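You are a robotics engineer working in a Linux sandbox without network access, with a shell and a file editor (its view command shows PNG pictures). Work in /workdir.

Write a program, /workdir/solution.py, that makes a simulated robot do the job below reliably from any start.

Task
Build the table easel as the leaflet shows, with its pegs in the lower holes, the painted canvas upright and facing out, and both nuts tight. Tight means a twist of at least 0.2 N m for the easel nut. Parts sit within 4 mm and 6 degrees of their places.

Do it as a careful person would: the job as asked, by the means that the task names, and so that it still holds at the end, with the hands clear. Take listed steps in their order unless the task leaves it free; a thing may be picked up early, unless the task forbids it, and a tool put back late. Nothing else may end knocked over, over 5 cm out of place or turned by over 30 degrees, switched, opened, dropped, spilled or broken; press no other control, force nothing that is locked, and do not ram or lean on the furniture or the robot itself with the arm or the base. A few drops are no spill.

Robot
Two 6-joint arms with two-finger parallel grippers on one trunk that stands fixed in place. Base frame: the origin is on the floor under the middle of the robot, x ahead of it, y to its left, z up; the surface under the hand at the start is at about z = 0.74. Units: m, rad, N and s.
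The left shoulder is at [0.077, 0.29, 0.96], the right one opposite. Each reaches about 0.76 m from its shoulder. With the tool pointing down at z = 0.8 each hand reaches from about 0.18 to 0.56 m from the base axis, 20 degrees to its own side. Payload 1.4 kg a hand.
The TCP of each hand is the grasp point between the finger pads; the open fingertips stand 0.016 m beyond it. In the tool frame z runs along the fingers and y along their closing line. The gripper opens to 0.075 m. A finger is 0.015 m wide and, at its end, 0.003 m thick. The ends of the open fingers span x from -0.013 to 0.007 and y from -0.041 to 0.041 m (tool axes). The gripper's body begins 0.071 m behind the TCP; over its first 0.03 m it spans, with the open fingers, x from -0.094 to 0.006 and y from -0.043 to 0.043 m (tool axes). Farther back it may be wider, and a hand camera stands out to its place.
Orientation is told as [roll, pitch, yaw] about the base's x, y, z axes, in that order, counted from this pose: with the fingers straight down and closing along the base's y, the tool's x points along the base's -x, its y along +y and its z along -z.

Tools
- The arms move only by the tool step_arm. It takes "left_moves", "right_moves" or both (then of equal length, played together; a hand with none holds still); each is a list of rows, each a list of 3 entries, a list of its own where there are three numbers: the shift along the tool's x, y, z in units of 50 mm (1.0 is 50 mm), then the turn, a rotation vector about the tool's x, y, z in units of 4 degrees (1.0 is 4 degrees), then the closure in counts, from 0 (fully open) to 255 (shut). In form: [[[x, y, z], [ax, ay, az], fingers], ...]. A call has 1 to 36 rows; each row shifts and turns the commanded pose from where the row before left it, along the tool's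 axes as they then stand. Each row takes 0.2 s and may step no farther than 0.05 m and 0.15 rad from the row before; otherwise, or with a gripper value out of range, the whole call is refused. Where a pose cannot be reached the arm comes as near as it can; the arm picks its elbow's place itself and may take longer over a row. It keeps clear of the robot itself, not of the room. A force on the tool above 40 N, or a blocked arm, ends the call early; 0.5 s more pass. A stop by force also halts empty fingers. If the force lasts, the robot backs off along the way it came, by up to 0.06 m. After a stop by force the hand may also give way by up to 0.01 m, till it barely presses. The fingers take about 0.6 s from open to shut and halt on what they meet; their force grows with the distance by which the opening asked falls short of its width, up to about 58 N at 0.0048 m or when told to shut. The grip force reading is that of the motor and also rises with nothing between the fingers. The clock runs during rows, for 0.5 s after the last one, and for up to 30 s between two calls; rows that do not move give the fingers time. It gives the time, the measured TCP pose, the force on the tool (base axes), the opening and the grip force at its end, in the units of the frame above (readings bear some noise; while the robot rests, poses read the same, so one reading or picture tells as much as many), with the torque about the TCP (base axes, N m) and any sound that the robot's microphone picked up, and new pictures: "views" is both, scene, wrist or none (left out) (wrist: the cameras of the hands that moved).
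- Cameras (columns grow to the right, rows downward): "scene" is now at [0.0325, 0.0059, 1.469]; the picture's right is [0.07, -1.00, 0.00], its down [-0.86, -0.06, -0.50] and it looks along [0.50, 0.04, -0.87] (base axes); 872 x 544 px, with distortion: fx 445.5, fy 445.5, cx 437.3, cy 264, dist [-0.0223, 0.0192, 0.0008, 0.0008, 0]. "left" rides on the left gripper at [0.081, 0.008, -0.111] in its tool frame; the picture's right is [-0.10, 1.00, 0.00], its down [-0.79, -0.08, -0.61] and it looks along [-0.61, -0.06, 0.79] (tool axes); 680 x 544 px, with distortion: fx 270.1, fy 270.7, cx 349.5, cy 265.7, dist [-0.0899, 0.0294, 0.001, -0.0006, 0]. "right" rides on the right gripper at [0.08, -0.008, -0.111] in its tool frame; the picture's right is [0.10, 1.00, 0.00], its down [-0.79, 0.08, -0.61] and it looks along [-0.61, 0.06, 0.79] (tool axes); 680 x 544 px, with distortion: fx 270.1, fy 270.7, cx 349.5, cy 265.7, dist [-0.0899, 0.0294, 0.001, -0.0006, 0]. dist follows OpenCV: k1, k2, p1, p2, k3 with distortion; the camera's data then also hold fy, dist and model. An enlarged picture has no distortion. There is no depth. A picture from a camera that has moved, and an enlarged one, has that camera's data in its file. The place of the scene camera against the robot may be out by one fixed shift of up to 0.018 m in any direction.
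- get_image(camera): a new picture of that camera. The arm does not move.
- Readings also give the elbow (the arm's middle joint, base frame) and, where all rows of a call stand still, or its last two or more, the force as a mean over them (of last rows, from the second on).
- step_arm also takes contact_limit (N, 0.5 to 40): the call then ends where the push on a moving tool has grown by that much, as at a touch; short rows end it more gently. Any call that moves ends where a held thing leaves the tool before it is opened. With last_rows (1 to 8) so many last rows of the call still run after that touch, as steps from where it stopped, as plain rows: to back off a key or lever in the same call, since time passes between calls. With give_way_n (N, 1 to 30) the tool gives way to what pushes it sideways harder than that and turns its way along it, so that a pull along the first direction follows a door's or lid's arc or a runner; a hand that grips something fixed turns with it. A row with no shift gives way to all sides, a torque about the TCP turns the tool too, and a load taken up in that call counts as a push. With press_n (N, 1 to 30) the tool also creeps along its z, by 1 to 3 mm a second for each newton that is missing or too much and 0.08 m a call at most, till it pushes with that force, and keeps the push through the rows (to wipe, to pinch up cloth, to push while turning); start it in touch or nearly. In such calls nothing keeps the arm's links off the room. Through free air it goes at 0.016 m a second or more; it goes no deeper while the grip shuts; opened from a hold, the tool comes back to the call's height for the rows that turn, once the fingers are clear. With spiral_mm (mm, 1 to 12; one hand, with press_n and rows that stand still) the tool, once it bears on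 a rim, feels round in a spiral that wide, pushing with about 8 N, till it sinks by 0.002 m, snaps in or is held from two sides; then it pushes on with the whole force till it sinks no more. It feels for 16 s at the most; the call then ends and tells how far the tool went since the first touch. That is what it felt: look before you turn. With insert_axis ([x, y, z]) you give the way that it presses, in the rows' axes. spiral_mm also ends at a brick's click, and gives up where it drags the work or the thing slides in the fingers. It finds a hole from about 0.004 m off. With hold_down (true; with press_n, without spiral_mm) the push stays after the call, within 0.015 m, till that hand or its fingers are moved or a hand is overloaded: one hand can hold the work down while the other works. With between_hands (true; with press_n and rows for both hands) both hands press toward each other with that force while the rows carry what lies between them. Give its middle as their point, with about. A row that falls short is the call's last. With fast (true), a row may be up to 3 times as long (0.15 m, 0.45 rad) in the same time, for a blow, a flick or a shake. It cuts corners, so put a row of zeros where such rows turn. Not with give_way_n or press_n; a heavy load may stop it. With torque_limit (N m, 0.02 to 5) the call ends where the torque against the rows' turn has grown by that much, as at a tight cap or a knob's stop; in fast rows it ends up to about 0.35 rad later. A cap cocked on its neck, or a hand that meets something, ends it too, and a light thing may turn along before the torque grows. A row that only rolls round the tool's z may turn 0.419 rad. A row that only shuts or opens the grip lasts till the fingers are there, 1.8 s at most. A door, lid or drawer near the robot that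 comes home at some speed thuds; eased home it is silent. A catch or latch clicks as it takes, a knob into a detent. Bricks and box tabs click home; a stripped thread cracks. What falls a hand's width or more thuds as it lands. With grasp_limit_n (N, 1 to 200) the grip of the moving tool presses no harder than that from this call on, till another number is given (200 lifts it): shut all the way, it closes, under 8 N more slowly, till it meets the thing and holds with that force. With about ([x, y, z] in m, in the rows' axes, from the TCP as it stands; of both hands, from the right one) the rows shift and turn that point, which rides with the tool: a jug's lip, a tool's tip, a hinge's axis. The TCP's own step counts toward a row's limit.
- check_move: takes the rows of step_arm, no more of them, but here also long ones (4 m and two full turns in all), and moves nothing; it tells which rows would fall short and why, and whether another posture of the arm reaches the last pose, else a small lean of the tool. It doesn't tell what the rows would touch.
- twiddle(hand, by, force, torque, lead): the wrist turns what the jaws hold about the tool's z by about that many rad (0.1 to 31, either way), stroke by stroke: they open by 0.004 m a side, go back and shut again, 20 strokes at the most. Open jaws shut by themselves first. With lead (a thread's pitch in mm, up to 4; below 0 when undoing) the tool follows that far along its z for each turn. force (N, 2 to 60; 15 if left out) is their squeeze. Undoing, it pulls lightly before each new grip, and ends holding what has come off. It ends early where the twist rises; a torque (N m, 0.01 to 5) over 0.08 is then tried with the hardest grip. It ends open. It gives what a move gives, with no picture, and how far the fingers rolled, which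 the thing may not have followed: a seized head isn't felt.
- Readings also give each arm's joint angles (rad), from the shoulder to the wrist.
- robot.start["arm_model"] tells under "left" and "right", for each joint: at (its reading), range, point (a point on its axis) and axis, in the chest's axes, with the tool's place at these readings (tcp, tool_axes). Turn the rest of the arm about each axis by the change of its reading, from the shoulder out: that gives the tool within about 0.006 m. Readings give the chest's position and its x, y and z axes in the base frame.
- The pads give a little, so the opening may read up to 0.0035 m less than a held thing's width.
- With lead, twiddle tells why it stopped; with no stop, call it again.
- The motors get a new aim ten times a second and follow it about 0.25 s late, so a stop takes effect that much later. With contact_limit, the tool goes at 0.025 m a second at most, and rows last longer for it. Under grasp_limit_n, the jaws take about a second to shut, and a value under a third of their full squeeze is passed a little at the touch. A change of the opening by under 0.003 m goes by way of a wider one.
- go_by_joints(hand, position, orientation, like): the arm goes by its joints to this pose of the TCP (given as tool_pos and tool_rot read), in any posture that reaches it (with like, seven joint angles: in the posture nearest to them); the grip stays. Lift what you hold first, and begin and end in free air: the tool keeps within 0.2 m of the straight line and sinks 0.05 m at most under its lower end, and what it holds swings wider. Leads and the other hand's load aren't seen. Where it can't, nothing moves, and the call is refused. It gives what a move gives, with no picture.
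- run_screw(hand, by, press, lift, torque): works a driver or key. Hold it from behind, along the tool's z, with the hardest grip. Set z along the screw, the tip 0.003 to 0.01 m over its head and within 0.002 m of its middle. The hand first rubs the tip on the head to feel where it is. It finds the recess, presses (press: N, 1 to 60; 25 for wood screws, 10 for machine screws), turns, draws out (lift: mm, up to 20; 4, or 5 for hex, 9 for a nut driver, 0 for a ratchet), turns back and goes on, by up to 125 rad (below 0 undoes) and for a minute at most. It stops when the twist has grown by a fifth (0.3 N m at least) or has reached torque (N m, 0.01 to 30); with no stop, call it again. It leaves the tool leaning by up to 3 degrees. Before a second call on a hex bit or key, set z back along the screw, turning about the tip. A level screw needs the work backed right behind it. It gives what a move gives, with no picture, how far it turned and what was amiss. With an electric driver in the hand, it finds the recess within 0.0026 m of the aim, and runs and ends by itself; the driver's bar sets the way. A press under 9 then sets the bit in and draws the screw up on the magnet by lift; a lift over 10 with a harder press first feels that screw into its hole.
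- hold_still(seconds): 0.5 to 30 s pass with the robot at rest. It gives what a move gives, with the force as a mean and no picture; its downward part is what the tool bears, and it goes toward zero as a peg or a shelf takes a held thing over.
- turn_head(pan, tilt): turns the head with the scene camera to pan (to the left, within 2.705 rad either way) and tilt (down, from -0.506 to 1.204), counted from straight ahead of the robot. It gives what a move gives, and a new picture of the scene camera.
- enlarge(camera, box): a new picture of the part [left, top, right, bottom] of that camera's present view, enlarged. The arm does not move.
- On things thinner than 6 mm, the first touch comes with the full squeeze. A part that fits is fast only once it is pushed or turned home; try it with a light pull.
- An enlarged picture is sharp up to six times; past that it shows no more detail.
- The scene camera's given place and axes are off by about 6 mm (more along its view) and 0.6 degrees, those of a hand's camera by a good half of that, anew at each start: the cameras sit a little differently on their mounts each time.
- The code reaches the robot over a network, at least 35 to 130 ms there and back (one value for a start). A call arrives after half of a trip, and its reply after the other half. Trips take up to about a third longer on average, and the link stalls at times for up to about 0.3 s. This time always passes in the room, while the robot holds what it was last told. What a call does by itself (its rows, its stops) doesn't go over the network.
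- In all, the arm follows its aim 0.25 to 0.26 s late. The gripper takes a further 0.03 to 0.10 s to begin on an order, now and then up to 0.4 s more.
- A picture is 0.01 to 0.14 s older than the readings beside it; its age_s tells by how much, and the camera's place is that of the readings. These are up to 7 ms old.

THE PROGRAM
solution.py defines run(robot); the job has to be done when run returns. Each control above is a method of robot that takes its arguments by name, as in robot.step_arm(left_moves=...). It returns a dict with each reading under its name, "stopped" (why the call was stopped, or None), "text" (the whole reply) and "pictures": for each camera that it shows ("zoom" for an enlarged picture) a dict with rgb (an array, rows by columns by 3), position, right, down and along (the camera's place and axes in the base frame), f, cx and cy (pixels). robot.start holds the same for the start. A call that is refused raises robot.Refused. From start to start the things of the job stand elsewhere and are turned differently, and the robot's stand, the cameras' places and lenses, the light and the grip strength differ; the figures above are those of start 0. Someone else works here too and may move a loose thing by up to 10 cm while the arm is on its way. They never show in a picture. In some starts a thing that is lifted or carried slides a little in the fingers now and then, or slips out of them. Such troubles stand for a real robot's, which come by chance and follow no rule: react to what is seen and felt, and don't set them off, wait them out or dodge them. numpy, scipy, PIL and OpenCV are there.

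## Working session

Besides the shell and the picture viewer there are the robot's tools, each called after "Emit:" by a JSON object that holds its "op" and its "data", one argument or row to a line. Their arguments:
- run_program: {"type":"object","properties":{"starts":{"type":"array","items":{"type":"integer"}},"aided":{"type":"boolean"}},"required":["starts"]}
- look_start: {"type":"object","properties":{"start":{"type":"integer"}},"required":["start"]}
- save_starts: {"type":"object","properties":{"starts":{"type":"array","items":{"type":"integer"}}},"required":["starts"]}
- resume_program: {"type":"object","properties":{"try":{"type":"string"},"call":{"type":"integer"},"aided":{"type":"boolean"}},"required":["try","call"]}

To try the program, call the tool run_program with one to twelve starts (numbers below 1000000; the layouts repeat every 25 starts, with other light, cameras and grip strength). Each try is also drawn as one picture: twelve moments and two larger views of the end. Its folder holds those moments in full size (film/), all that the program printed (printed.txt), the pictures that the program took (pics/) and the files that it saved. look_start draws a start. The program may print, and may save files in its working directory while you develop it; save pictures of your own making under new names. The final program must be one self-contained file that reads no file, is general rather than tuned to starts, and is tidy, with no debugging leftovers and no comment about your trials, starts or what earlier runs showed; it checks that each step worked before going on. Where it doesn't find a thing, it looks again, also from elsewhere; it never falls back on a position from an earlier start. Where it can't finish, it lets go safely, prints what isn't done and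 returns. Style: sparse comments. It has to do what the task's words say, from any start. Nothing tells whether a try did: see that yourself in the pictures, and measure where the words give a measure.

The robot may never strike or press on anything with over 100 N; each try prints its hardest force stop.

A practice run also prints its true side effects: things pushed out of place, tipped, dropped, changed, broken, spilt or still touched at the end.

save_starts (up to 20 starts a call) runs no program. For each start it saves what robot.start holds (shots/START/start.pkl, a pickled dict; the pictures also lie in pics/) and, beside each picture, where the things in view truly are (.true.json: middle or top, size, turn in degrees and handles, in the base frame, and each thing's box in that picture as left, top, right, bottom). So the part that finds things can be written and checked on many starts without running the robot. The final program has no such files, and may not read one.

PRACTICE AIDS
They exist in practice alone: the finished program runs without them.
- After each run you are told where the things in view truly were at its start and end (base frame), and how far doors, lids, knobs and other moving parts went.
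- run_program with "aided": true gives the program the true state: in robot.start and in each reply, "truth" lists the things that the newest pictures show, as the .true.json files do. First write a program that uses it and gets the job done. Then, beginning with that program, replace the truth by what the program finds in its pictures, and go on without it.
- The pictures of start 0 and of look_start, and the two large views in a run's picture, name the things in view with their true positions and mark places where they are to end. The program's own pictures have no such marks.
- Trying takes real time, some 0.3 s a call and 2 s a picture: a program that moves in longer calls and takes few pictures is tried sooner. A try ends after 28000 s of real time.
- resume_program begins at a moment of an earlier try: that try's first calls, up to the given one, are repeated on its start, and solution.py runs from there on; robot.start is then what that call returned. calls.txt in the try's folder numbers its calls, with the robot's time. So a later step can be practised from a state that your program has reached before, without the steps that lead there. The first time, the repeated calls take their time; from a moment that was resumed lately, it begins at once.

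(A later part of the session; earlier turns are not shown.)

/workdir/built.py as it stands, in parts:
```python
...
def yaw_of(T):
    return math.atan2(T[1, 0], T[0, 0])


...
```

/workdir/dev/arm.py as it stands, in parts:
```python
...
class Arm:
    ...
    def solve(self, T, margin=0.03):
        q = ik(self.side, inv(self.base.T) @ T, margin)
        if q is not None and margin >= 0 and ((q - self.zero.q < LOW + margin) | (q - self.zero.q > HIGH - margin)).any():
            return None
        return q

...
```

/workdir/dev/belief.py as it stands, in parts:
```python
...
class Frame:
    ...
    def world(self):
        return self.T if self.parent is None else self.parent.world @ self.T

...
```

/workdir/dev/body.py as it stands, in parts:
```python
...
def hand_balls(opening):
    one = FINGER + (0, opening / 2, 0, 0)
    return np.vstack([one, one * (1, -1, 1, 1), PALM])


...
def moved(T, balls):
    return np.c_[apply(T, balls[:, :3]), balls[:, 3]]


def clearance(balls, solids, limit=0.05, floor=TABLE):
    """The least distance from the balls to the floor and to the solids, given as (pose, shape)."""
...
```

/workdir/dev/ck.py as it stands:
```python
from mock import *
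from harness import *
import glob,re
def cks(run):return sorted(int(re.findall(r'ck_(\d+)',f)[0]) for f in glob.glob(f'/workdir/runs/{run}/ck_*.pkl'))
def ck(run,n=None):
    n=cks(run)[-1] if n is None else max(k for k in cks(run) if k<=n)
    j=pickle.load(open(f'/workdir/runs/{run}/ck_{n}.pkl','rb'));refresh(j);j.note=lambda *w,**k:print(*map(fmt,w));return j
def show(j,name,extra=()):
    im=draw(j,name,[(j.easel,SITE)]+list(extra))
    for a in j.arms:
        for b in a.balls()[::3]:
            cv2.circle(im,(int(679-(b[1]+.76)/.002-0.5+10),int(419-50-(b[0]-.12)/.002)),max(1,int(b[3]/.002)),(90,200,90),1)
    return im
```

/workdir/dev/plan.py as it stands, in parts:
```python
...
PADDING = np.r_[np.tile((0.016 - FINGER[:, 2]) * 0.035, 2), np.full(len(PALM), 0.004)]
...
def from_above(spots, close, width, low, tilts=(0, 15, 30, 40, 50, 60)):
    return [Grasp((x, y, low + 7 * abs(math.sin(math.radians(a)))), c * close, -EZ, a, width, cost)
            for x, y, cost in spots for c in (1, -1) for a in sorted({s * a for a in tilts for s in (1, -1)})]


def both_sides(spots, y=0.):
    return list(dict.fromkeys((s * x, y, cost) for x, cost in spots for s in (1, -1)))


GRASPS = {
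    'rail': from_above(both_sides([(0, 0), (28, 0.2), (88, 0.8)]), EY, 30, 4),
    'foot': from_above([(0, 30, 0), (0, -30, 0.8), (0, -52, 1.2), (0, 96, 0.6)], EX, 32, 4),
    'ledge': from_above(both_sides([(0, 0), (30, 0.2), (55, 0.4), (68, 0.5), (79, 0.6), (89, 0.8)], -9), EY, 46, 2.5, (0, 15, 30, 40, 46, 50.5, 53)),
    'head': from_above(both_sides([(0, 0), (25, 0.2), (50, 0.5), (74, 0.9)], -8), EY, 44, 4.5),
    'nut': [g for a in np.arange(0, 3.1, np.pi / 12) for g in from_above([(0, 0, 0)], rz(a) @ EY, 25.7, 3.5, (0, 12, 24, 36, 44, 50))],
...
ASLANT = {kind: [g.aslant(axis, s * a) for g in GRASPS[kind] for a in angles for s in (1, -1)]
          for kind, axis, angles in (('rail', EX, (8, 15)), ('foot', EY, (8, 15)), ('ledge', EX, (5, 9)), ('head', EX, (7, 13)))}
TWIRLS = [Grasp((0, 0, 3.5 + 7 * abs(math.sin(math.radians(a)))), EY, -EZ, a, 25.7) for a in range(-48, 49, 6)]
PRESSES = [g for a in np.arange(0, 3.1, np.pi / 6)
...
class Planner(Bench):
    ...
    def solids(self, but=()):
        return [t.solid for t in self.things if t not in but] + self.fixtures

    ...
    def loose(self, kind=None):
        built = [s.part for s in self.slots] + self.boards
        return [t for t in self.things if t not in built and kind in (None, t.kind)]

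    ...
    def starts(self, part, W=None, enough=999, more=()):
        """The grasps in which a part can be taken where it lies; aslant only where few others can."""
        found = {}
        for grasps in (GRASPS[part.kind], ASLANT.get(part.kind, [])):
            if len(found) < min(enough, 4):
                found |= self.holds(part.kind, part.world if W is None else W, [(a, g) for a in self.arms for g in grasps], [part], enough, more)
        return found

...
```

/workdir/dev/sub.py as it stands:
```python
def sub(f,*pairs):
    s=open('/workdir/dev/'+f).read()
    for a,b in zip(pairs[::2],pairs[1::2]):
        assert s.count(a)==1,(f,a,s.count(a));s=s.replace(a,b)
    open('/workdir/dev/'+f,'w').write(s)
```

```bash
cd /workdir/dev; grep -v "MARK\|relocate" ../runs/042_start110/log.txt | cut -c1-190 | head -40; cat arm.py
```

```text
9 4s found [('ledge', array([0.5549, 0.2124, 0.7614])), ('foot', array([ 0.5205, -0.2159,  0.7716])), ('foot', array([ 0.4574, -0.0564,  0.7692])), ('rail', array([ 0.7571, -0.1282,  0.7494]
33 71s site [0.49 0.07 0.74] 0.4363
33 71s aside ledge left 4.185 0 [0.5177 0.5541 0.74  ] -0.7811
42 89s take ledge [-0.9 -0.3 -1.1|-0.2 -0.2 0.0]
44 91s width 0.0457 0.046
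46 92s feel 0.5 [0.0 -0.1 -2.0|0.2 0.7 0.2]
49 102s feel 0.5 [-0.1 -0.0 0.5|0.4 -0.4 -0.2]
53 105s down [-0.1 2.4 -0.4|0.4 0.1 0.0]
58 109s aside foot left 3.691 0 [0.4804 0.4958 0.74  ] 0.7146
70 128s take foot [0.8 -0.2 -0.1|0.1 0.0 -0.0]
72 130s width 0.0314 0.032
74 132s feel 0.5 [-0.3 0.1 -0.4|-0.2 -0.0 0.1]
78 142s feel 0.5 [-0.1 0.0 0.1|0.0 0.0 -0.0]
82 146s down [-0.8 0.3 -0.3|0.0 0.2 -0.0]
86 149s aside nut left 3.67 0 [0.5517 0.3015 0.746 ] -2.095
95 172s take nut [0.7 -0.6 0.7|0.1 0.1 -0.2]
97 173s width 0.0246 0.0257
99 175s feel 0.5 [-0.6 -0.0 -0.7|-0.0 0.3 -0.0]
103 185s feel 0.5 [-0.2 0.0 -0.3|-0.0 1.4 -0.0]
106 188s down [-0.7 0.1 -0.7|0.0 0.1 0.0]
110 192s drag rail right 11 [ 0.9098  0.083  -0.4067] [ 0.7524 -0.0443  0.7673] [0.6034 0.0399 0.7673]
130 238s dragged [ -6.3511  -1.3842 -18.2618] [ 1.9  1.8 -0.1]
145 258s found [('rail', array([ 0.7577, -0.1261,  0.7502]))] missing []
145 258s drag rail right 9 [ 0.9094  0.0868 -0.4067] [ 0.7495 -0.0421  0.7687] [0.6404 0.0425 0.7687]
162 295s dragged [ -9.8274   1.269  -18.9589] [-0.9 -0.8  0.7]
178 317s found [('rail', array([ 0.7566, -0.124 ,  0.7509]))] missing []
178 317s drag rail right 10 [ 0.9092  0.0892 -0.4067] [ 0.7499 -0.0399  0.7681] [0.619  0.057  0.7681]
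194 353s dragged [ -7.8568  -0.3529 -17.9059] [-1.2 -0.6  0.7]
210 374s found [('rail', array([ 0.7559, -0.1239,  0.7504]))] missing []
210 374s drag rail right 11 [ 0.9091  0.09   -0.4067] [ 0.7483 -0.0397  0.7675] [0.6121 0.0571 0.7675]
222 404s STOPPED step_arm stopped in row 5 (right hand): the force on the tool passed its limit at 40 N (the readings are from after the stop); the commanded pose is now the measured one
222 404s TROUBLE the right arm was stopped: stopped in row 5 (right hand): the force on the tool passed its limit at 40 N (the readings are from after the stop); the commanded pose is now th
227 409s drag rail right 9 [ 0.9091  0.0901 -0.4067] [ 0.7486 -0.0396  0.7682] [0.6376 0.0575 0.7682]
240 426s dragged [ -9.595    3.1023 -18.3381] [1.5 2.8 0.1]
255 446s found [('rail', array([ 0.7559, -0.1239,  0.7494]))] missing []
255 446s drag rail right 11 [ 0.909   0.0907 -0.4067] [ 0.7467 -0.0398  0.7673] [0.5986 0.0524 0.7673]
270 482s dragged [ -8.0502  -0.0209 -17.3466] [-0.3 -0.6  0.1]
286 502s found [('rail', array([ 0.7533, -0.1236,  0.75  ]))] missing []
286 502s drag rail right 10 [ 0.9088  0.0925 -0.4067] [ 0.7434 -0.0394  0.7678] [0.6171 0.0548 0.7678]
301 537s dragged [ -7.7442   0.168  -17.5637] [0.8 1.4 0.8]
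import contextlib
import itertools
from belief import *
from body import *
from vision import camera_pose

STIFFNESS = np.array([80, 80, 80, 10, 10, 10.])
FRICTION = np.array([4.0, 11.5, 8.5, 5.5, 5.5, 6.5]) / 1000
BACKLASH = np.array([2.4, 0.6, 0.2, 0.5, 1.2, 1.5]) / 1000
DROOP = np.array([0, 0.4, 0.5, 2, 1.3, 1.5]) / 1000
GIVE = np.array([0, 0.7, 0.6, 5, 7, 1]) / 1000
PLAY = np.diag((np.array([0.9, 0.7, 0.7, 1.0, 1.1, 1.5]) / 1000) ** 2)
LINK_MASS = np.triu(np.tile([1.47, 0.98, 0.47, 0.4, 0.75], (6, 1)), -1)
MASS = {'rail': 0.06, 'foot': 0.07, 'upright': 0.03, 'peg': 0.025, 'ledge': 0.075, 'canvas': 0.1, 'head': 0.06, 'nut': 0.04}
LEVER = np.array([0.55, 0.55, 0.45, 0.3, 0.24, 0.16])
WIDEST = 0.075


def closure(opening):
    return round(255 * (1 - min(opening, WIDEST) / WIDEST))


class Trouble(Exception):
    pass


class Refusal(Trouble):
    pass


class Overtime(Exception):
    pass


class JointError(Frame):
    """What the joints' true angles have beyond their readings."""

    def __init__(self, arm, parent):
        super().__init__(np.eye(4), parent)
        self.arm, self.q = arm, np.zeros(6)

    def twists(self):
        _, P, A = chain(self.arm.side, self.arm.q)
        return adjoint(self.arm.base.T) @ np.vstack([np.cross(P, A).T, A.T])

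    def bump(self, d):
        self.q = self.q + d
        self.arm.refresh()


class Arm:
    """Moves by true joint angles q; the commands make up for the readings' errors, friction and load."""

    def __init__(self, bench, name, start):
        self.bench, self.name, self.side = bench, name, SIDE[name]
        belief, shoulder = bench.belief, shift(0.06, 0.3 * self.side, 0.92)
        self.base = belief.add(Frame(shoulder @ pose(ry(-0.013)) @ inv(shoulder)), 0)
        self.zero = belief.add(JointError(self, self.base), 0)
        self.distrust(1)
        self.tool = belief.add(JointError(self, self.zero), PLAY)
        mount = inv(read_pose(start, name)) @ camera_pose(start['pictures'][name])
        self.camera = belief.add(Frame(mount, self.tool), spread((2.5, 2.5, 3.5), 0.25))
        self.held, self.width, self.fingers, self.command = None, 0., 0, None
        self.slack, self.lag = np.zeros(6), {1: FRICTION.copy(), -1: -FRICTION}
        self.read = read_joints(start, name)
        self.take(start)

    def distrust(self, share):
        """Adds a share of the doubt that there is at first about the arm's mount and its joints' zeros."""
        self.bench.belief.loosen(self.base, share * spread((13, 6, 3), (0.25, 0.35, 0.1)), shift(0.06, 0.3 * self.side, 0.92))
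        self.bench.belief.loosen(self.zero, share * np.diag(np.array([0.012, 0.008, 0.008, 0.05, 0.04, 0.05]) ** 2))

    def take(self, reply):
        T, q = read_pose(reply, self.name), read_joints(reply, self.name)
        here = fk(self.side, q)
        weight = np.repeat([4., 0.8], 3)
        J = jacobian(self.side, q) * weight[:, None]
        miss = np.r_[T[:3, 3] - here[:3, 3], rotvec(T[:3, :3] @ here[:3, :3].T)] * weight
        q = q + np.linalg.solve(J.T @ J + np.eye(6), J.T @ miss)
        keep = np.full(6, math.exp(-np.abs(q - self.read).max() / 0.06))
        self.bench.belief.fade(self.tool, keep, PLAY)
        self.tool.q = self.tool.q * keep
        self.slack = np.clip(self.slack - (q - self.read), -BACKLASH, BACKLASH)
        self.read, self.opening = q, reply[self.name + '_gripper_width']
        self.force, self.angles = np.array(reply[self.name + '_wrist_force']), list(reply[self.name + '_joint angles'])
        self.refresh()

    def lagging(self):
        return np.zeros(6) if self.command is None else self.command - self.read + self.load(self.read) / STIFFNESS

    def bearing(self):
        """The joint torques with which the arm pushes on something."""
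        lag = self.lagging()
        return STIFFNESS * (lag - np.clip(lag, -1.3 * FRICTION, 1.3 * FRICTION))

    def refresh(self):
        self.q = self.read + self.error(self.read + self.zero.q, self.bearing()) + self.slack
        self.tool.T = fk(self.side, self.q)

    def error(self, q, bearing=0.):
        T, P, A = chain(self.side, q)
        centres = np.array([(P[1] + P[2]) / 2, (P[2] + P[3]) / 2, P[3], P[4], apply(T, (-0.04, 0, -0.1))])
        moment = LINK_MASS @ centres - LINK_MASS.sum(1)[:, None] * P
        torque = 9.81 * (A[:, 1] * moment[:, 0] - A[:, 0] * moment[:, 1]) + self.load(q) - bearing
        return self.zero.q + self.tool.q + GIVE * torque + DROOP * np.tanh(torque / 0.05)

    def torques(self, q, force, point):
        """The joint torques of a force at a point of the tool frame."""
        T, P, A = chain(self.side, q)
        return np.cross(A, apply(T, point) - P) @ force

    def load(self, q):
        if not self.held:
            return np.zeros(6)
        return self.torques(q, -9.81 * MASS[self.held.kind] * EZ, apply(self.held.T, self.held.shape.centre))

    @property
    def T(self):
        return self.tool.world

    def pose(self, q):
        return self.base.T @ fk(self.side, q)

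    def solve(self, T, margin=0.03):
        q = ik(self.side, inv(self.base.T) @ T, margin)
        if q is not None and margin >= 0 and ((q - self.zero.q < LOW + margin) | (q - self.zero.q > HIGH - margin)).any():
            return None
        return q

    def balls(self, q=None, opening=None):
        q = self.q if q is None else q
        hand = hand_balls(self.opening if opening is None else opening)
        return np.vstack([moved(self.pose(q), hand), moved(self.base.T, link_balls(self.side, q))])

    def send(self, commands, fingers=None, **options):
        """Plays joint commands as rows, and gives the last reply."""
        self.fingers = self.fingers if fingers is None else fingers
        poses = [fk(self.side, self.command)]
        for q in commands:
            for n in itertools.count(1):
                more = [fk(self.side, self.command + (q - self.command) * k / n) for k in range(1, n + 1)]
                if all(np.less(gap(A, B), (0.049, 0.147)).all() for A, B in zip(poses[-1:] + more, more)):
                    break
            poses, self.command = poses + more, q
        rows = [row_between(A, B, self.fingers) for A, B in zip(poses, poses[1:])]
        for k in range(0, len(rows), 36):
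            try:
                reply = self.bench.call('step_arm', **{self.name + '_moves': rows[k:k + 36]}, **options)
            except Refusal:
                self.command = None
                raise
            if 'out of reach' in reply['text']:
                reply['stopped'] = reply['stopped'] or 'out of reach'
            if reply['stopped']:
                for arm in self.bench.arms:
                    arm.command = None
                break
        return reply

    def anchor(self, again=False):
        """Makes the command known again: where the arm stands if it is lost, else where it ought to be."""
        if self.command is None or again:
            if self.command is None:
                self.command = np.clip(self.read, LOW + 0.01, HIGH - 0.01)
            T = fk(self.side, self.command)
            with contextlib.suppress(Refusal):
                self.bench.call('go_by_joints', hand=self.name, position=T[:3, 3].tolist(), orientation=euler_of(T), like=self.angles)

    def aims(self, path):
        """The commands that lead through true joint angles, and the way that each joint last went."""
        commands, way, at = [], np.zeros(6), self.q
        for q in path:
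            turn = np.where(np.abs(q - at) > 0.0015, np.sign(q - at), 0)
            way, at = np.where(turn != 0, turn, way), np.where(turn != 0, q, at)
            lag = np.select([way > 0, way < 0], [self.lag[1], self.lag[-1]], (self.lag[1] + self.lag[-1]) / 2)
            slack = np.where(way != 0, -way * BACKLASH, self.slack)
            commands.append(np.clip(q - self.error(q) - slack + lag - self.load(q) / STIFFNESS, LOW + 0.005, HIGH - 0.005))
        return commands, way

    def follow(self, path, free=True, fingers=None, **options):
        self.anchor()
        before, start = self.read, self.q
        commands, way = self.aims(path)
        reply = self.send(commands + commands[-1:], fingers, **options)
        self.check(reply)
        if free:
            if len(path) > 12 or (np.abs(self.lagging() - way * FRICTION) > 0.005 + FRICTION * (1.4 - np.abs(way) * 0.7)).any():
                self.anchor(True)
            lag, stuck = self.lagging(), np.abs(self.read - before) < 0.3 * np.abs(path[-1] - start)
            for sign in (1, -1):
                gain = np.where((way == sign) & (np.abs(lag - sign * FRICTION) < 0.016), 0.3 + 0.4 * stuck, 0)
                self.lag[sign] = self.lag[sign] + gain * (lag - self.lag[sign])
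            self.slack = np.where((way != 0) & (np.abs(self.read - before) > 0.02), -way * BACKLASH, self.slack)
            self.refresh()

    def holding(self):
        return self.opening > self.width - 0.006

    def check(self, reply):
        if self.held and not self.holding():
            raise Trouble('the %s slipped out of the fingers' % self.held.kind)
        if reply['stopped']:
            raise Trouble('the %s arm was stopped: %s' % (self.name, reply['stopped']))
        return reply

    def travel(self, route, fingers=None):
        path = []
        for a, b in zip(route, route[1:]):
            n = int(max(np.abs(b - a) @ LEVER / 0.045, np.abs(b - a).sum() / 0.16)) + 2
            t = np.arange(1, n + 1) / n
            path += list(a + np.outer(0.6 * t + 0.2 - 0.2 * np.cos(np.pi * t), b - a))
        self.follow(path, True, fingers)

    def steps(self, goal, speed=0.06, start=None):
        """True joint angles along a straight line to the goal pose, one for each row."""
        start = self.T if start is None else start
        far, turn = gap(start, goal)
        n = int(max(far / (0.2 * speed), turn / 0.08)) + 1
        return self.path([blend(start, goal, k / n) for k in range(1, n + 1)])

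    def path(self, poses):
        path = [self.solve(T, -1) for T in poses]
        if any(q is None for q in path):
            raise Trouble('a move of the %s arm is out of reach' % self.name)
        return path

    def line(self, goal, speed=0.06, free=True):
        self.follow(self.steps(goal, speed), free)

    def settle(self, goal, mm_within, deg_within=0.8, tries=5, at=None):
        """Corrects till the point at (a pose in the tool frame) is within the limits, along its own axes, of where the goal puts it."""
        at = np.eye(4) if at is None else at
        for _ in range(tries + 1):
            miss = offset(goal @ at, self.T @ at)
            if (np.abs(miss[:3]) * 1000 <= mm_within).all() and (np.degrees(np.abs(miss[3:])) <= deg_within).all() or _ == tries:
                return miss
            self.line(goal)

    def push(self, poses, force, point, moment=np.zeros(3)):
        """Leads the tool through poses while a point of it (tool frame) pushes with a force and twists with a moment."""
        self.anchor()
        path = self.path(poses)
        more = [(self.torques(q, force, point) + chain(self.side, q)[2] @ moment) * (1 / STIFFNESS + GIVE) for q in path]
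        return self.check(self.send(np.add(self.aims(path)[0], more)))

    def rest(self):
        """The command under which the arm bears on nothing."""
        return self.read + (self.lag[1] + self.lag[-1]) / 2 - self.load(self.q) / STIFFNESS

    def grip(self, opening, force=200):
        """Opens to a width, or shuts with a force if that is 0."""
        self.anchor()
        self.send([self.rest()] * 2, closure(opening), grasp_limit_n=force)
        for _ in range(4):
            before = self.opening
            self.anchor()
            self.send([self.command])
            if abs(self.opening - before) < 0.0004:
                break
```

```bash
cd /workdir/dev; cat parts.py; grep -v "MARK\|relocate" ../runs/042_start100/log.txt | cut -c1-170 | awk '$2+0>699' | head -50; grep "aside\|found\|site" ../runs/042_start100/log.txt | cut -c1-400| head
```

```text
from geom import *

TABLE = 0.74
LEAN = rx(-math.radians(10))
SOCKET = pose(LEAN, (0, 0, 0.018))

SHAPES = {
    'rail': Shape([(-100, 100, -15, 15, 0, 18)], [(-76.5, -43.5, -15, 15, 9, 18), (43.5, 76.5, -15, 15, 9, 18)]),
    'foot': Shape([(-16, 16, -64, 111, 0, 18)], [(-16, 16, 45.3, 76.3, 0, 9)],
                  parts=[(SOCKET, Shape([(-15, 15, -12.7, 12.7, -6, 32.3)], [(-9.5, 9.5, -6.5, 6.5, -6, 32.3)]))],
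                  lines=[((-15, y, 18), (15, y, 18)) for y in (-12.9, 12.9)]),
    'upright': Shape([(-9, 9, -6, 6, 0, 212.3)], rods=[((0, 0, 212.3), (0, 0, 233), 2.8, 1)],
                     rims=[((0, y, z), EY, 3.2) for z in (62, 87) for y in (-6, 6)]),
    'peg': Shape(rods=[((0, -22.2, 0), (0, 0, 0), 6.5, 0, 1), ((0, 0, 0), (0, 12, 0), 3)]),
    'ledge': Shape([(-100, 100, -31.9, 13.9, 0, 13.8), (-100, 100, -31.9, -26, 13.8, 20.8)],
                   [(-70, -50, -6.9, 6.9, 0, 13.8), (50, 70, -6.9, 6.9, 0, 13.8)]),
    'canvas': Shape([(-90, 90, -7, 7, 0, 129)]),
    'head': Shape([(-85, 85, -29.9, 13.9, 0, 13.8), (-85, 85, -29.9, -24.1, -7, 0)], rims=[((x, 0, 13.8), EZ, 3.75) for x in (-60, 60)]),
    'nut': Shape(rods=[((0, 0, 4), (0, 0, 14), 12.75, 0, 1), ((0, 0, 0), (0, 0, 4), 8, 0)], rims=[((0, 0, 14), EZ, 3.3)]),
    'canvas board': Shape([(-120, 120, -150, 150, 0, 6)] + [(x - 11, x + 11, y - 4.5, y + 4.5, 6, 36) for x in (-51, 51) for y in (105.5, 130.5)]),
    'upright board': Shape([(-130, 130, -150, 150, 0, 6)] + [(x - 5, x + 5, -137, 76, 6, 14) for x in (-55, 55)]
                           + [(x - 4.5, x + 4.5, 102, 142, 6, 15) for x in (-35, 35)]),
}
433 701s shove -1 0.5 0 [-0.6 0.6 -1.5|0.2 0.3 -0.1] [ 1.9  1.2 -0.2]
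434 701s seen [0.2 0.4 -0.8|0.2 -1.2 0.1] 0
435 702s shove 0 0 0 [-0.2 -0.1 0.1|0.1 -0.1 0.1] [-2.1 -1.   0. ]
439 706s placed [-0.4 0.0 -0.7|-0.1 -0.8 -1.0]
442 710s drag ledge left 3 [ 0.4689  0.1736 -0.866 ] [0.6049 0.5046 0.7691] [0.5749 0.5216 0.7691]
457 746s dragged [ 4.9071 -2.905   1.9916] [ 1.6 -0.9  3.5]
472 762s found [('ledge', array([0.5973, 0.5943, 0.7516]))] missing []
472 762s drag ledge left 3 [ 0.4674  0.1775 -0.866 ] [0.6007 0.5081 0.769 ] [0.5707 0.5251 0.769 ]
484 790s dragged [ 4.0215 -2.8183  2.3806] [ 1.7 -1.5  4.9]
499 805s found [] missing ['ledge']
505 805s found [] missing ['ledge']
510 824s found [('ledge', array([0.5913, 0.5948, 0.7567]))] missing []
510 824s aside ledge left 3.858 0 [0.5277 0.6    0.74  ] 0.09271
514 835s TROUBLE a part is not where it was
524 848s found [] missing ['ledge']
530 848s found [] missing ['ledge']
535 867s found [('ledge', array([0.591 , 0.5951, 0.7567]))] missing []
535 867s aside ledge left 3.831 0 [0.5074 0.6009 0.74  ] 0.09162
539 878s TROUBLE the ledge lies otherwise than it seemed
540 878s aside ledge left 4.218 0 [0.5643 0.6011 0.74  ] 0.1448
544 883s TROUBLE a part is not where it was
554 897s found [] missing ['ledge']
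560 897s found [] missing ['ledge']
565 915s found [] missing ['ledge']
573 938s found [] missing ['ledge']
577 947s found [] missing ['ledge']
585 972s found [] missing ['ledge']
589 981s found [('ledge', array([0.5867, 0.594 , 0.7564]))] missing []
589 981s aside ledge left 3.966 0 [0.5254 0.6018 0.74  ] 0.2875
593 991s TROUBLE the ledge lies otherwise than it seemed
594 991s TROUBLE no grasp was found for the ledge
604 1011s found [] missing ['ledge']
610 1011s found [] missing ['ledge']
615 1029s found [('ledge', array([0.5849, 0.595 , 0.753 ]))] missing []
615 1029s drag ledge left 5 [ 0.4665  0.1801 -0.866 ] [0.5981 0.5105 0.771 ] [0.5534 0.5274 0.771 ]
619 1040s TROUBLE a part is not where it was
629 1050s found [] missing ['ledge']
635 1050s found [] missing ['ledge']
640 1069s found [('ledge', array([0.5917, 0.5959, 0.7537]))] missing []
640 1069s aside ledge left 4.492 0.08727 [0.4967 0.6031 0.74  ] 0.1885
644 1080s TROUBLE the ledge lies otherwise than it seemed
645 1080s aside ledge left 4.508 0.08727 [0.5333 0.6    0.74  ] 0.228
649 1085s TROUBLE the ledge lies otherwise than it seemed
649 1085s Traceback (most recent call last):
653 1099s GAVE UP
9 5s found [('ledge', array([0.6771, 0.2298, 0.7518])), ('foot', array([ 0.4234, -0.0699,  0.7708])), ('foot', array([ 0.4896, -0.3851,  0.7692])), ('rail', array([0.6072, 0.0501, 0.7504])), ('head', array([0.5248, 0.2767, 0.7572])), ('nut', array([ 0.3092, -0.1791,  0.7475])), ('nut', array([ 0.5811, -0.3402,  0.7506]))] missing []
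32 73s site [0.43 0.11 0.74] 0.4363
38 73s aside foot left 2.855 0 [0.4649 0.5478 0.74  ] 1.575
63 117s MARK aside 10:57:04 cpu 20 rss 274
101 176s found [('ledge', array([0.6569, 0.5712, 0.7514]))] missing []
101 176s MARK aside 11:01:02 cpu 28 rss 281
133 224s found [('upright', array([0.3847, 0.348 , 0.7622])), ('upright', array([0.3348, 0.3413, 0.762 ])), ('head', array([0.5028, 0.2726, 0.7579])), ('ledge', array([0.6027, 0.5882, 0.7522]))] missing []
133 224s MARK aside 11:04:27 cpu 37 rss 281
160 268s found [('ledge', array([0.6013, 0.5906, 0.7521]))] missing []
160 268s MARK aside 11:06:01 cpu 42 rss 281
```

```bash
cd /workdir/dev; grep -v "relocate" ../runs/042_start100/log.txt | cut -c1-260 | awk '$2+0>70 && $2+0<330' | head -50; cat bench.py | sed -n 1,179p
```

```text
32 73s site [0.43 0.11 0.74] 0.4363
32 73s MARK prepared 10:55:43 cpu 13 rss 227
38 73s aside foot left 2.855 0 [0.4649 0.5478 0.74  ] 1.575
48 96s take foot [0.2 0.0 0.0|0.0 0.0 0.0]
50 98s width 0.0314 0.032
52 100s feel 0.5 [-0.9 -0.1 0.2|-0.2 -0.4 0.3]
55 109s feel 0.5 [-0.1 0.0 -0.1|-0.2 0.9 0.0]
59 113s down [-0.1 -0.9 2.3|0.1 0.1 -0.1]
63 117s MARK aside 10:57:04 cpu 20 rss 274
63 117s drag ledge left 21 [ 0.4359 -0.245  -0.866 ] [0.665  0.1443 0.7689] [0.6358 0.5126 0.7689]
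85 159s dragged [ 4.3668  1.7031 -6.3338] [ 3.4 -1.5  1.1]
101 176s found [('ledge', array([0.6569, 0.5712, 0.7514]))] missing []
101 176s MARK aside 11:01:02 cpu 28 rss 281
101 176s drag ledge left 6 [ 0.4778  0.1473 -0.866 ] [0.6512 0.485  0.769 ] [0.5912 0.519  0.769 ]
118 209s dragged [ 2.5588  4.2231 -2.0183] [2.7 0.6 3.2]
133 224s found [('upright', array([0.3847, 0.348 , 0.7622])), ('upright', array([0.3348, 0.3413, 0.762 ])), ('head', array([0.5028, 0.2726, 0.7579])), ('ledge', array([0.6027, 0.5882, 0.7522]))] missing []
133 224s MARK aside 11:04:27 cpu 37 rss 281
133 224s drag ledge left 3 [ 0.4697  0.1713 -0.866 ] [0.6071 0.5023 0.7696] [0.5771 0.5193 0.7696]
145 252s dragged [-13.706    0.2939 -12.2521] [-2.1  0.1  4.2]
160 268s found [('ledge', array([0.6013, 0.5906, 0.7521]))] missing []
160 268s MARK aside 11:06:01 cpu 42 rss 281
160 268s fetch rail left 0.5438 20 [-0.0106  0.      0.0199] [ 0.5    0.    -0.866]
173 294s take rail [0.1 -1.1 0.6|0.2 -0.3 -0.1]
175 296s width 0.0294 0.03
178 298s feel 0.5 [-1.2 0.2 0.9|-0.6 0.1 0.2]
178 298s MARK holds rail 11:06:33 cpu 43 rss 281
181 307s feel 0.5 [-0.1 0.0 0.3|-0.0 -0.1 -0.0]
185 312s down [0.0 1.4 0.5|0.4 0.0 0.1]
189 315s MARK done rail 11:06:57 cpu 44 rss 281
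189 315s fetch foot left 0.2796 11 [0.    0.033 0.02 ] [ 0.  0. -1.]
import collections
from arm import *
from find import *

KIT = ['rail', 'foot', 'foot', 'upright', 'upright', 'peg', 'peg', 'ledge', 'canvas', 'head', 'nut', 'nut']
CANVAS_STAND = mm(0, 118, 6)
FREEDOM = {'rail': (1, 1, 0, 0, 0, 1), 'foot': 0, 'upright': (0, 0, 0, 0.015, 0.015, 0.015)}
TRUNK = (SAME, Shape([(-200, 70, -130, 130, 700, 1600)]))


class Bench:
    """The robot, its cameras and what is known of the things on the table."""

    def __init__(self, robot):
        self.robot, self.belief, self.deadline = robot, Belief(), 3000
        self.things, self.fixtures, self.boards, self.head, self.shown = [], [TRUNK], [], None, set()
        self.chance, self.slots = np.random.default_rng(0), []
        self.arms = [Arm(self, name, robot.start) for name in ('left', 'right')]
        self.lenses = {name: {k: v for k, v in p.items() if k != 'rgb'} | {'size': np.array(p['rgb'].shape[1::-1])}
                       for name, p in robot.start['pictures'].items()}

    def call(self, control, **arguments):
        try:
            reply = getattr(self.robot, control)(**arguments)
        except self.robot.Refused as refusal:
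            raise Refusal(refusal)
        if 'left_tool_pos' in reply:
            for arm in self.arms:
                arm.take(reply)
        if reply.get('time_s', 0) > self.deadline:
            raise Overtime('it has taken too long')
        return reply

    def other(self, arm):
        return self.arms[arm is self.arms[0]]

    def add(self, kind, T, cov):
        self.things.append(self.belief.add(Frame(T, None, kind), cov))
        return self.things[-1]

    def shoot(self, arm=None, at=None, zoom=1.):
        """A view from an arm's camera or the head's, enlarged around a point if there is one."""
        eye, name = (arm.camera, arm.name) if arm else (self.head, 'scene')
        if at is None:
            return View(self.call('get_image', camera=name)['pictures'][name], eye)
        x = apply(inv(eye.world), at)
        return View(self.enlarged(name, x[:2] / x[2], zoom), eye)

    def enlarged(self, name, slope, zoom):
        lens = self.lenses[name]
        r2, half = min(slope @ slope, 1.5), lens['size'] / zoom / 2
        u = slope * (1 + lens['dist'][0] * r2 + lens['dist'][1] * r2 * r2) * lens['f'] + (lens['cx'], lens['cy'])
        u = np.clip(u, half, lens['size'] - half)
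        return self.call('enlarge', camera=name, box=[int(k) for k in np.r_[u - half, u + half]])['pictures']['zoom']

    def screens(self, but=()):
        return [t.solid for t in self.things if t not in but] + [(SAME, Balls(a.balls())) for a in self.arms]

    @staticmethod
    def blur(view, W, P, rough=False):
        """The error that a look at the points P leaves, however well the edges fit, for their frame W."""
        centre = P.mean(0)
        ray = centre - apply(inv(W), view.eye)
        floor = spread(0.08 + 0.3 * np.linalg.norm(ray), 0.12) + rough * spread(2, 0.4)
        extent = np.cov(P.T) + 1e-6 * np.eye(3)
        floor[3:, 3:] += 0.00011 ** 2 * np.linalg.inv(np.trace(extent) * np.eye(3) - extent)
        floor[:3, :3] += np.outer(ray, ray) * (0.002 + 0.00012 / (0.001 + P.std(0).max())) ** 2
        return adjoint(shift(*centre)) @ floor @ adjoint(shift(*centre)).T

    def sight(self, view, group, least=0.72, rough=False):
        """Fits things that move together to a view and, if they are seen there, learns from it."""
        root = group[0]
        W = root.world
        cov = self.belief.doubt(root, view.frame) + self.blur(view, W, root.shape.P, rough)
        solids, screens = [(inv(W) @ t.world, t.shape) for t in group], self.screens(group)
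        tips = (0, 0.07, 0.13, -0.07) if root.kind == 'head' and root.parent and cov[3, 3] > 0.07 ** 2 else (0,)
        fit = max((search(view, W @ pose(rx(tip)), cov, solids, screens) for tip in tips), key=lambda f: f.merit)
        plain = fit.count >= 60 and fit.quality > least + 0.16
        fit.good = fit.count >= 14 and fit.quality > least and fit.cost < (150 if plain else 22)
        if fit.good:
            self.shown.update(group)
            if fit.cost > 16:
                built, suspects = [s.part for s in self.slots], {arm.tool: 0.006 for arm in self.arms}
                suspects |= {f: FREEDOM.get(f.kind, 1) if f in built else 1 for f in root.lineage() if f.kind}
                self.belief.widen(root, view.frame, offset(W, fit.W), suspects)
            self.belief.measure(root, view.frame, inv(view.T) @ fit.W, fit.seen, self.blur(view, W, fit.trace.P, rough))
        self.trace(view, group, fit)
        return fit

    def ground(self, thing):
        """Takes in that a thing rests on what is under it."""
        balls, under = moved(thing.world, SKIN[thing.kind]), [t.solid for t in self.things if t is not thing]
        lifts = np.arange(0.012, -0.012, -0.0005)
        k = next((k for k, dz in enumerate(lifts) if clearance(balls + (0, 0, dz, 0), under) < -0.0007), 0)
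        if k:
            M = adjoint(inv(thing.world) @ shift(*thing.middle))
            self.belief.insist(thing, None, shift(z=lifts[k - 1]) @ thing.world, M @ spread((300, 300, 1), 300) @ M.T)

    def trace(self, view, group, fit):
        pass

    def note(self, *words):
        pass

    def showing(self, view, things):
        seen = [view.project(apply(t.world, SKIN[t.kind][:, :3])) for t in things]
        return [t for t, (u, z) in zip(things, seen) if (view.inside(u) & (z > 0.02)).mean() > 0.2]

    def survey_view(self):
        zoom = 1300 / self.lenses['scene']['f']
        return View(stitch([self.enlarged('scene', np.array([u, v]), zoom) for v in (-0.17, 0.2) for u in (-0.6, 0, 0.6)]), self.head)

    def survey(self):
        """Finds the boards, what lies ready on them, the table's edge and the leaflet."""
        picture = self.call('turn_head', pan=0, tilt=0.95)['pictures']['scene']
        self.head = self.belief.add(Frame(camera_pose(picture)), spread(9, 0.5))
        view = self.survey_view()
        chart = Chart(view, TABLE + 0.006, self.screens(), [])
        X = chart.place(np.indices(Chart.SIZE).transpose(1, 2, 0))
        on_table = np.cumsum(cv2.blur(chart.bare.astype(np.float32), (301, 3)) > 0.3, 0) > 0
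        for kind, side in (('upright board', 1), ('canvas board', -1)):
            vote = (chart.board + 0.6 * chart.wood) * on_table
            spots = chart.oblongs(vote, SHAPES[kind].high[0] * 2, 0.3, np.radians(np.arange(-105, -74, 2.5)), 1, X[..., 1] * side > 0.05)
            board = self.add(kind, spots[0][1], spread((9, 9, 0.1), (0.02, 0.02, 2.5)))
            if not self.sight(view, [board], 0.55, True).good:
                raise Trouble('the %s is not to be seen' % kind)
            self.boards.append(board)
        lying = LYING @ pose(rz(np.pi)) @ mm(z=-116.5)
        ready = [('upright', 0, mm(0, y, 20) @ lying, spread((1.5, 0.3, 3), (0.2, 1, 0.5))) for y in (-125, -75)]
        ready += [('peg', 1, mm(x, -108.5, 12.5), spread((1, 2, 0.4), (1, 1, 2))) for x in (30, 85)]
        ready += [('canvas', 1, CANVAS_STAND, spread((2, 1, 0.3), (1.5, 0.3, 0.7)))]
        for kind, k, T, cov in ready:
            thing = self.add(kind, SAME, 0)
            self.belief.put(thing, self.boards[k], T, cov)
            self.belief.attach(thing, None)
        self.discover(view, on_table)
        for thing in self.things[2:7]:
            self.sight(view, [thing])
        chart = Chart(view, TABLE, self.screens(), [b.solid for b in self.boards])
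        rows = cv2.blur((chart.bare & (chart.light > -0.3)).astype(np.float32), (1, 9))[:, 230:530] > 0.5
        self.edge = chart.place((np.percentile(rows.argmax(0), 35), 0))[0]
        clear = (chart.bare | ~chart.shown | (chart.red > 0.03) & (chart.red < 0.22) | (chart.yellow > 0.1) & (chart.red > 0))
        tape = (chart.red < -0.3) & (chart.yellow < -0.4) & (X[..., 1] < 0)
        self.clear = cv2.medianBlur(((clear | tape) & (X[..., 0] > self.edge)).astype(np.uint8), 15) > 0
        self.table = chart
        paper = chart.shown & (chart.yellow < -0.15) & (np.abs(chart.red + 0.1) < 0.12) & (chart.light > -0.1) & (X[..., 0] > 0.6)
        paper = X[cv2.erode((paper & (np.abs(X[..., 1]) < 0.35)).astype(np.uint8), np.ones((9, 9))) > 0] * 1000
        if len(paper):
            x = np.percentile(paper[:, 0], 0.1) - 12
            self.fixtures.append((SAME, Shape([(x, x + 200, paper[:, 1].min() - 15, paper[:, 1].max() + 15, 740, 1030)])))
        self.table.view, self.on_table, self.board_home = None, on_table, self.boards[1].world.copy()

    def missing(self):
        return list((collections.Counter(KIT) - collections.Counter(t.kind for t in self.things)).elements())

    def forget(self, thing):
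        if any(arm.held is thing for arm in self.arms):
            self.belief.loosen(thing, spread(3, 2))
        elif thing.kind == 'canvas':
            if gap(thing.world, self.boards[1].world @ CANVAS_STAND)[0] < 0.12:
                self.belief.put(thing, self.boards[1], CANVAS_STAND, 0)
            self.belief.attach(thing, None)
            self.belief.loosen(thing, spread((8, 4, 1), (2, 1, 3)))
        elif thing in self.things:
            self.things.remove(thing)

    def discover(self, view, wanted=None):
        """Looks for the missing parts anywhere in a view."""
        chart = Chart(view, TABLE + 0.016, self.screens(self.boards), [b.solid for b in self.boards])
        found = []
        for kind, fit in find_parts(chart, self.missing(), self.screens(self.boards), [t.solid for t in self.things[2:]], wanted):
            M, ray = adjoint(shift(*SHAPES[kind].centre)), unit(fit.W[:3, 3] - view.eye) @ fit.W[:3, :3]
            cov = spread(2, (5, 2, 2) if kind in BARS else 8)
            cov[:3, :3] += np.outer(ray, ray) * 0.004 ** 2
            found.append(self.add(kind, fit.W, M @ cov @ M.T))
            self.sight(view, found[-1:])
        for thing in found:
            self.ground(thing)
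        self.note('found', [(t.kind, t.middle) for t in found], 'missing', self.missing())
```

```bash
cd /workdir/dev; export OMP_NUM_THREADS=1 OPENBLAS_NUM_THREADS=1; sed -n 1,45p body.py; python - <<'E'
from sub import sub
sub('plan.py',"""TWIRLS = [""","""# By an end, with one finger in the notch or the hole: for a bar that lies across, far out.
ENDWISE = {'rail': from_above(both_sides([(88.2, 2)]), EX, 23.5, 11, (35, 45, 55, 62, 68)),
           'ledge': from_above(both_sides([(85, 3)], 5.3) + both_sides([(85, 3)], -5.3), EX, 30, 9.5, (36, 45, 54))}
TWIRLS = [""",
"for grasps in (GRASPS[part.kind], ASLANT.get(part.kind, [])):","for grasps in (GRASPS[part.kind], ASLANT.get(part.kind, []), ENDWISE.get(part.kind, [])):",
"where it lies; aslant only where few others can","where it lies; aslant or endwise only where few others can")
E
cat > t2.py <<'E'
from ck import *
for run,n,kind in(('042_start110',110,'rail'),('042_start100',63,'ledge')):
    j=ck(run,n);p=j.loose(kind)[0];print(p.middle,yaw_of(p.world))
    for g in ENDWISE[kind]:
        b=hand_balls(g.open);b[:,3]+=PADDING
        T=p.world@g.T;q=[a.solve(T,.035) is not None for a in j.arms]
        if any(q):print(np.round(g.T[:3,3]*1e3),g.T[:3,2],q,'own %.4f all %.4f'%(clearance(moved(g.T,b),[(SAME,p.shape)]),clearance(moved(T,b),j.solids())))
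    print({(a.name,round(c,1)) for (a,g),c in j.starts(p).items()})
E
timeout 100 python t2.py
```

```text
from parts import *
from scipy.spatial.distance import cdist


def finger_balls():
    balls = []
    for z in (14.4, 10, 5, 0, -6, -13, -21, -30, -41, -54):
        r = 1.6 + (14.4 - z) * 0.13
        near = np.interp(z, (-50, 16), (12, 4)) - r
        far = np.interp(z, (-54, -36, 16), (-96, -62, -10)) + r * 1.3
        balls += [(x, r, z, r) for x in np.linspace(near, far, 2 + int((near - far) / max(6, 1.6 * r)))]
    return np.array(balls) / 1000


FINGER = finger_balls()
PALM = np.array([(x, y, -77, 12) for x in np.linspace(-85, -2, 6) for y in np.linspace(-38, 38, 6)]
                + [(-82, 0, -98, 19), (-44, 0, -108, 33), (-44, 0, -136, 33), (-44, 0, -166, 36)]
                + [(x, 0, -119, 8) for x in range(-5, 70, 11)] + [(82, y, -113, 17) for y in (-7, 7)]) / 1000


def hand_balls(opening):
    one = FINGER + (0, opening / 2, 0, 0)
    return np.vstack([one, one * (1, -1, 1, 1), PALM])


def link_balls(side, q):
    _, P, A = chain(side, q)
    motor = P[4] + 0.062 * A[4]
    links = [(P[0] - 0.04 * EZ, P[1], 2, 0.055), (P[1], P[2], 6, 0.046), (P[2], P[3], 7, 0.046), (P[3], motor, 3, 0.04)]
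    return np.vstack([np.c_[np.linspace(a, b, n), np.full(n, r)] for a, b, n, r in links])


def moved(T, balls):
    return np.c_[apply(T, balls[:, :3]), balls[:, 3]]


def clearance(balls, solids, limit=0.05, floor=TABLE):
    """The least distance from the balls to the floor and to the solids, given as (pose, shape)."""
    least = min(limit, (balls[:, 2] - balls[:, 3]).min() - floor)
    for T, shape in solids:
        P = (balls[:, :3] - T[:3, 3]) @ T[:3, :3]
        box = np.linalg.norm(np.maximum(np.maximum(shape.low - P, P - shape.high), 0), axis=1) - balls[:, 3]
        near = box < max(least, 1e-9)
        if near.any():
            least = min(least, np.maximum(shape.distance(P[near]) - balls[near, 3], np.where(box[near] > 0, box[near], -1)).min())
[ 0.7593 -0.1284  0.7494] 1.5085672345611731
[-88.  16.  21.] [ 0.     -0.9272 -0.3746] [False, True] own -0.7740 all -0.0365
[-88.  16.  22.] [ 0.     -0.8829 -0.4695] [False, True] own -0.7583 all -0.0226
[-88.  15.  23.] [ 0.     -0.8192 -0.5736] [False, True] own -0.7399 all -0.0312
set()
[0.6768 0.2306 0.7511] 1.5297761372707417
[85. 20. 22.] [ 0.     -0.809  -0.5878] [True, False] own -0.7388 all -0.0087
[85. 19. 24.] [ 0.     -0.7071 -0.7071] [True, False] own -0.7300 all -0.0038
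[85. 17. 25.] [ 0.     -0.5878 -0.809 ] [True, False] own -0.7300 all -0.0038
[-85.  20.  22.] [ 0.     -0.809  -0.5878] [True, False] own -0.7388 all -0.0039
[-85.  19.  24.] [ 0.     -0.7071 -0.7071] [True, False] own -0.7300 all -0.0038
[-85.  17.  25.] [ 0.     -0.5878 -0.809 ] [True, False] own -0.7300 all -0.0038
[85.  9. 22.] [ 0.     -0.809  -0.5878] [True, False] own -0.7388 all -0.0093
[85.  8. 24.] [ 0.     -0.7071 -0.7071] [True, False] own -0.7300 all 0.0013
[85.  7. 25.] [ 0.     -0.5878 -0.809 ] [True, False] own -0.7300 all 0.0009
[-85.   9.  22.] [ 0.     -0.809  -0.5878] [True, False] own -0.7388 all 0.0002
[-85.   8.  24.] [ 0.     -0.7071 -0.7071] [True, False] own -0.7300 all 0.0013
[-85.   7.  25.] [ 0.     -0.5878 -0.809 ] [True, False] own -0.7300 all 0.0009
{('left', np.float64(0.6))}
```

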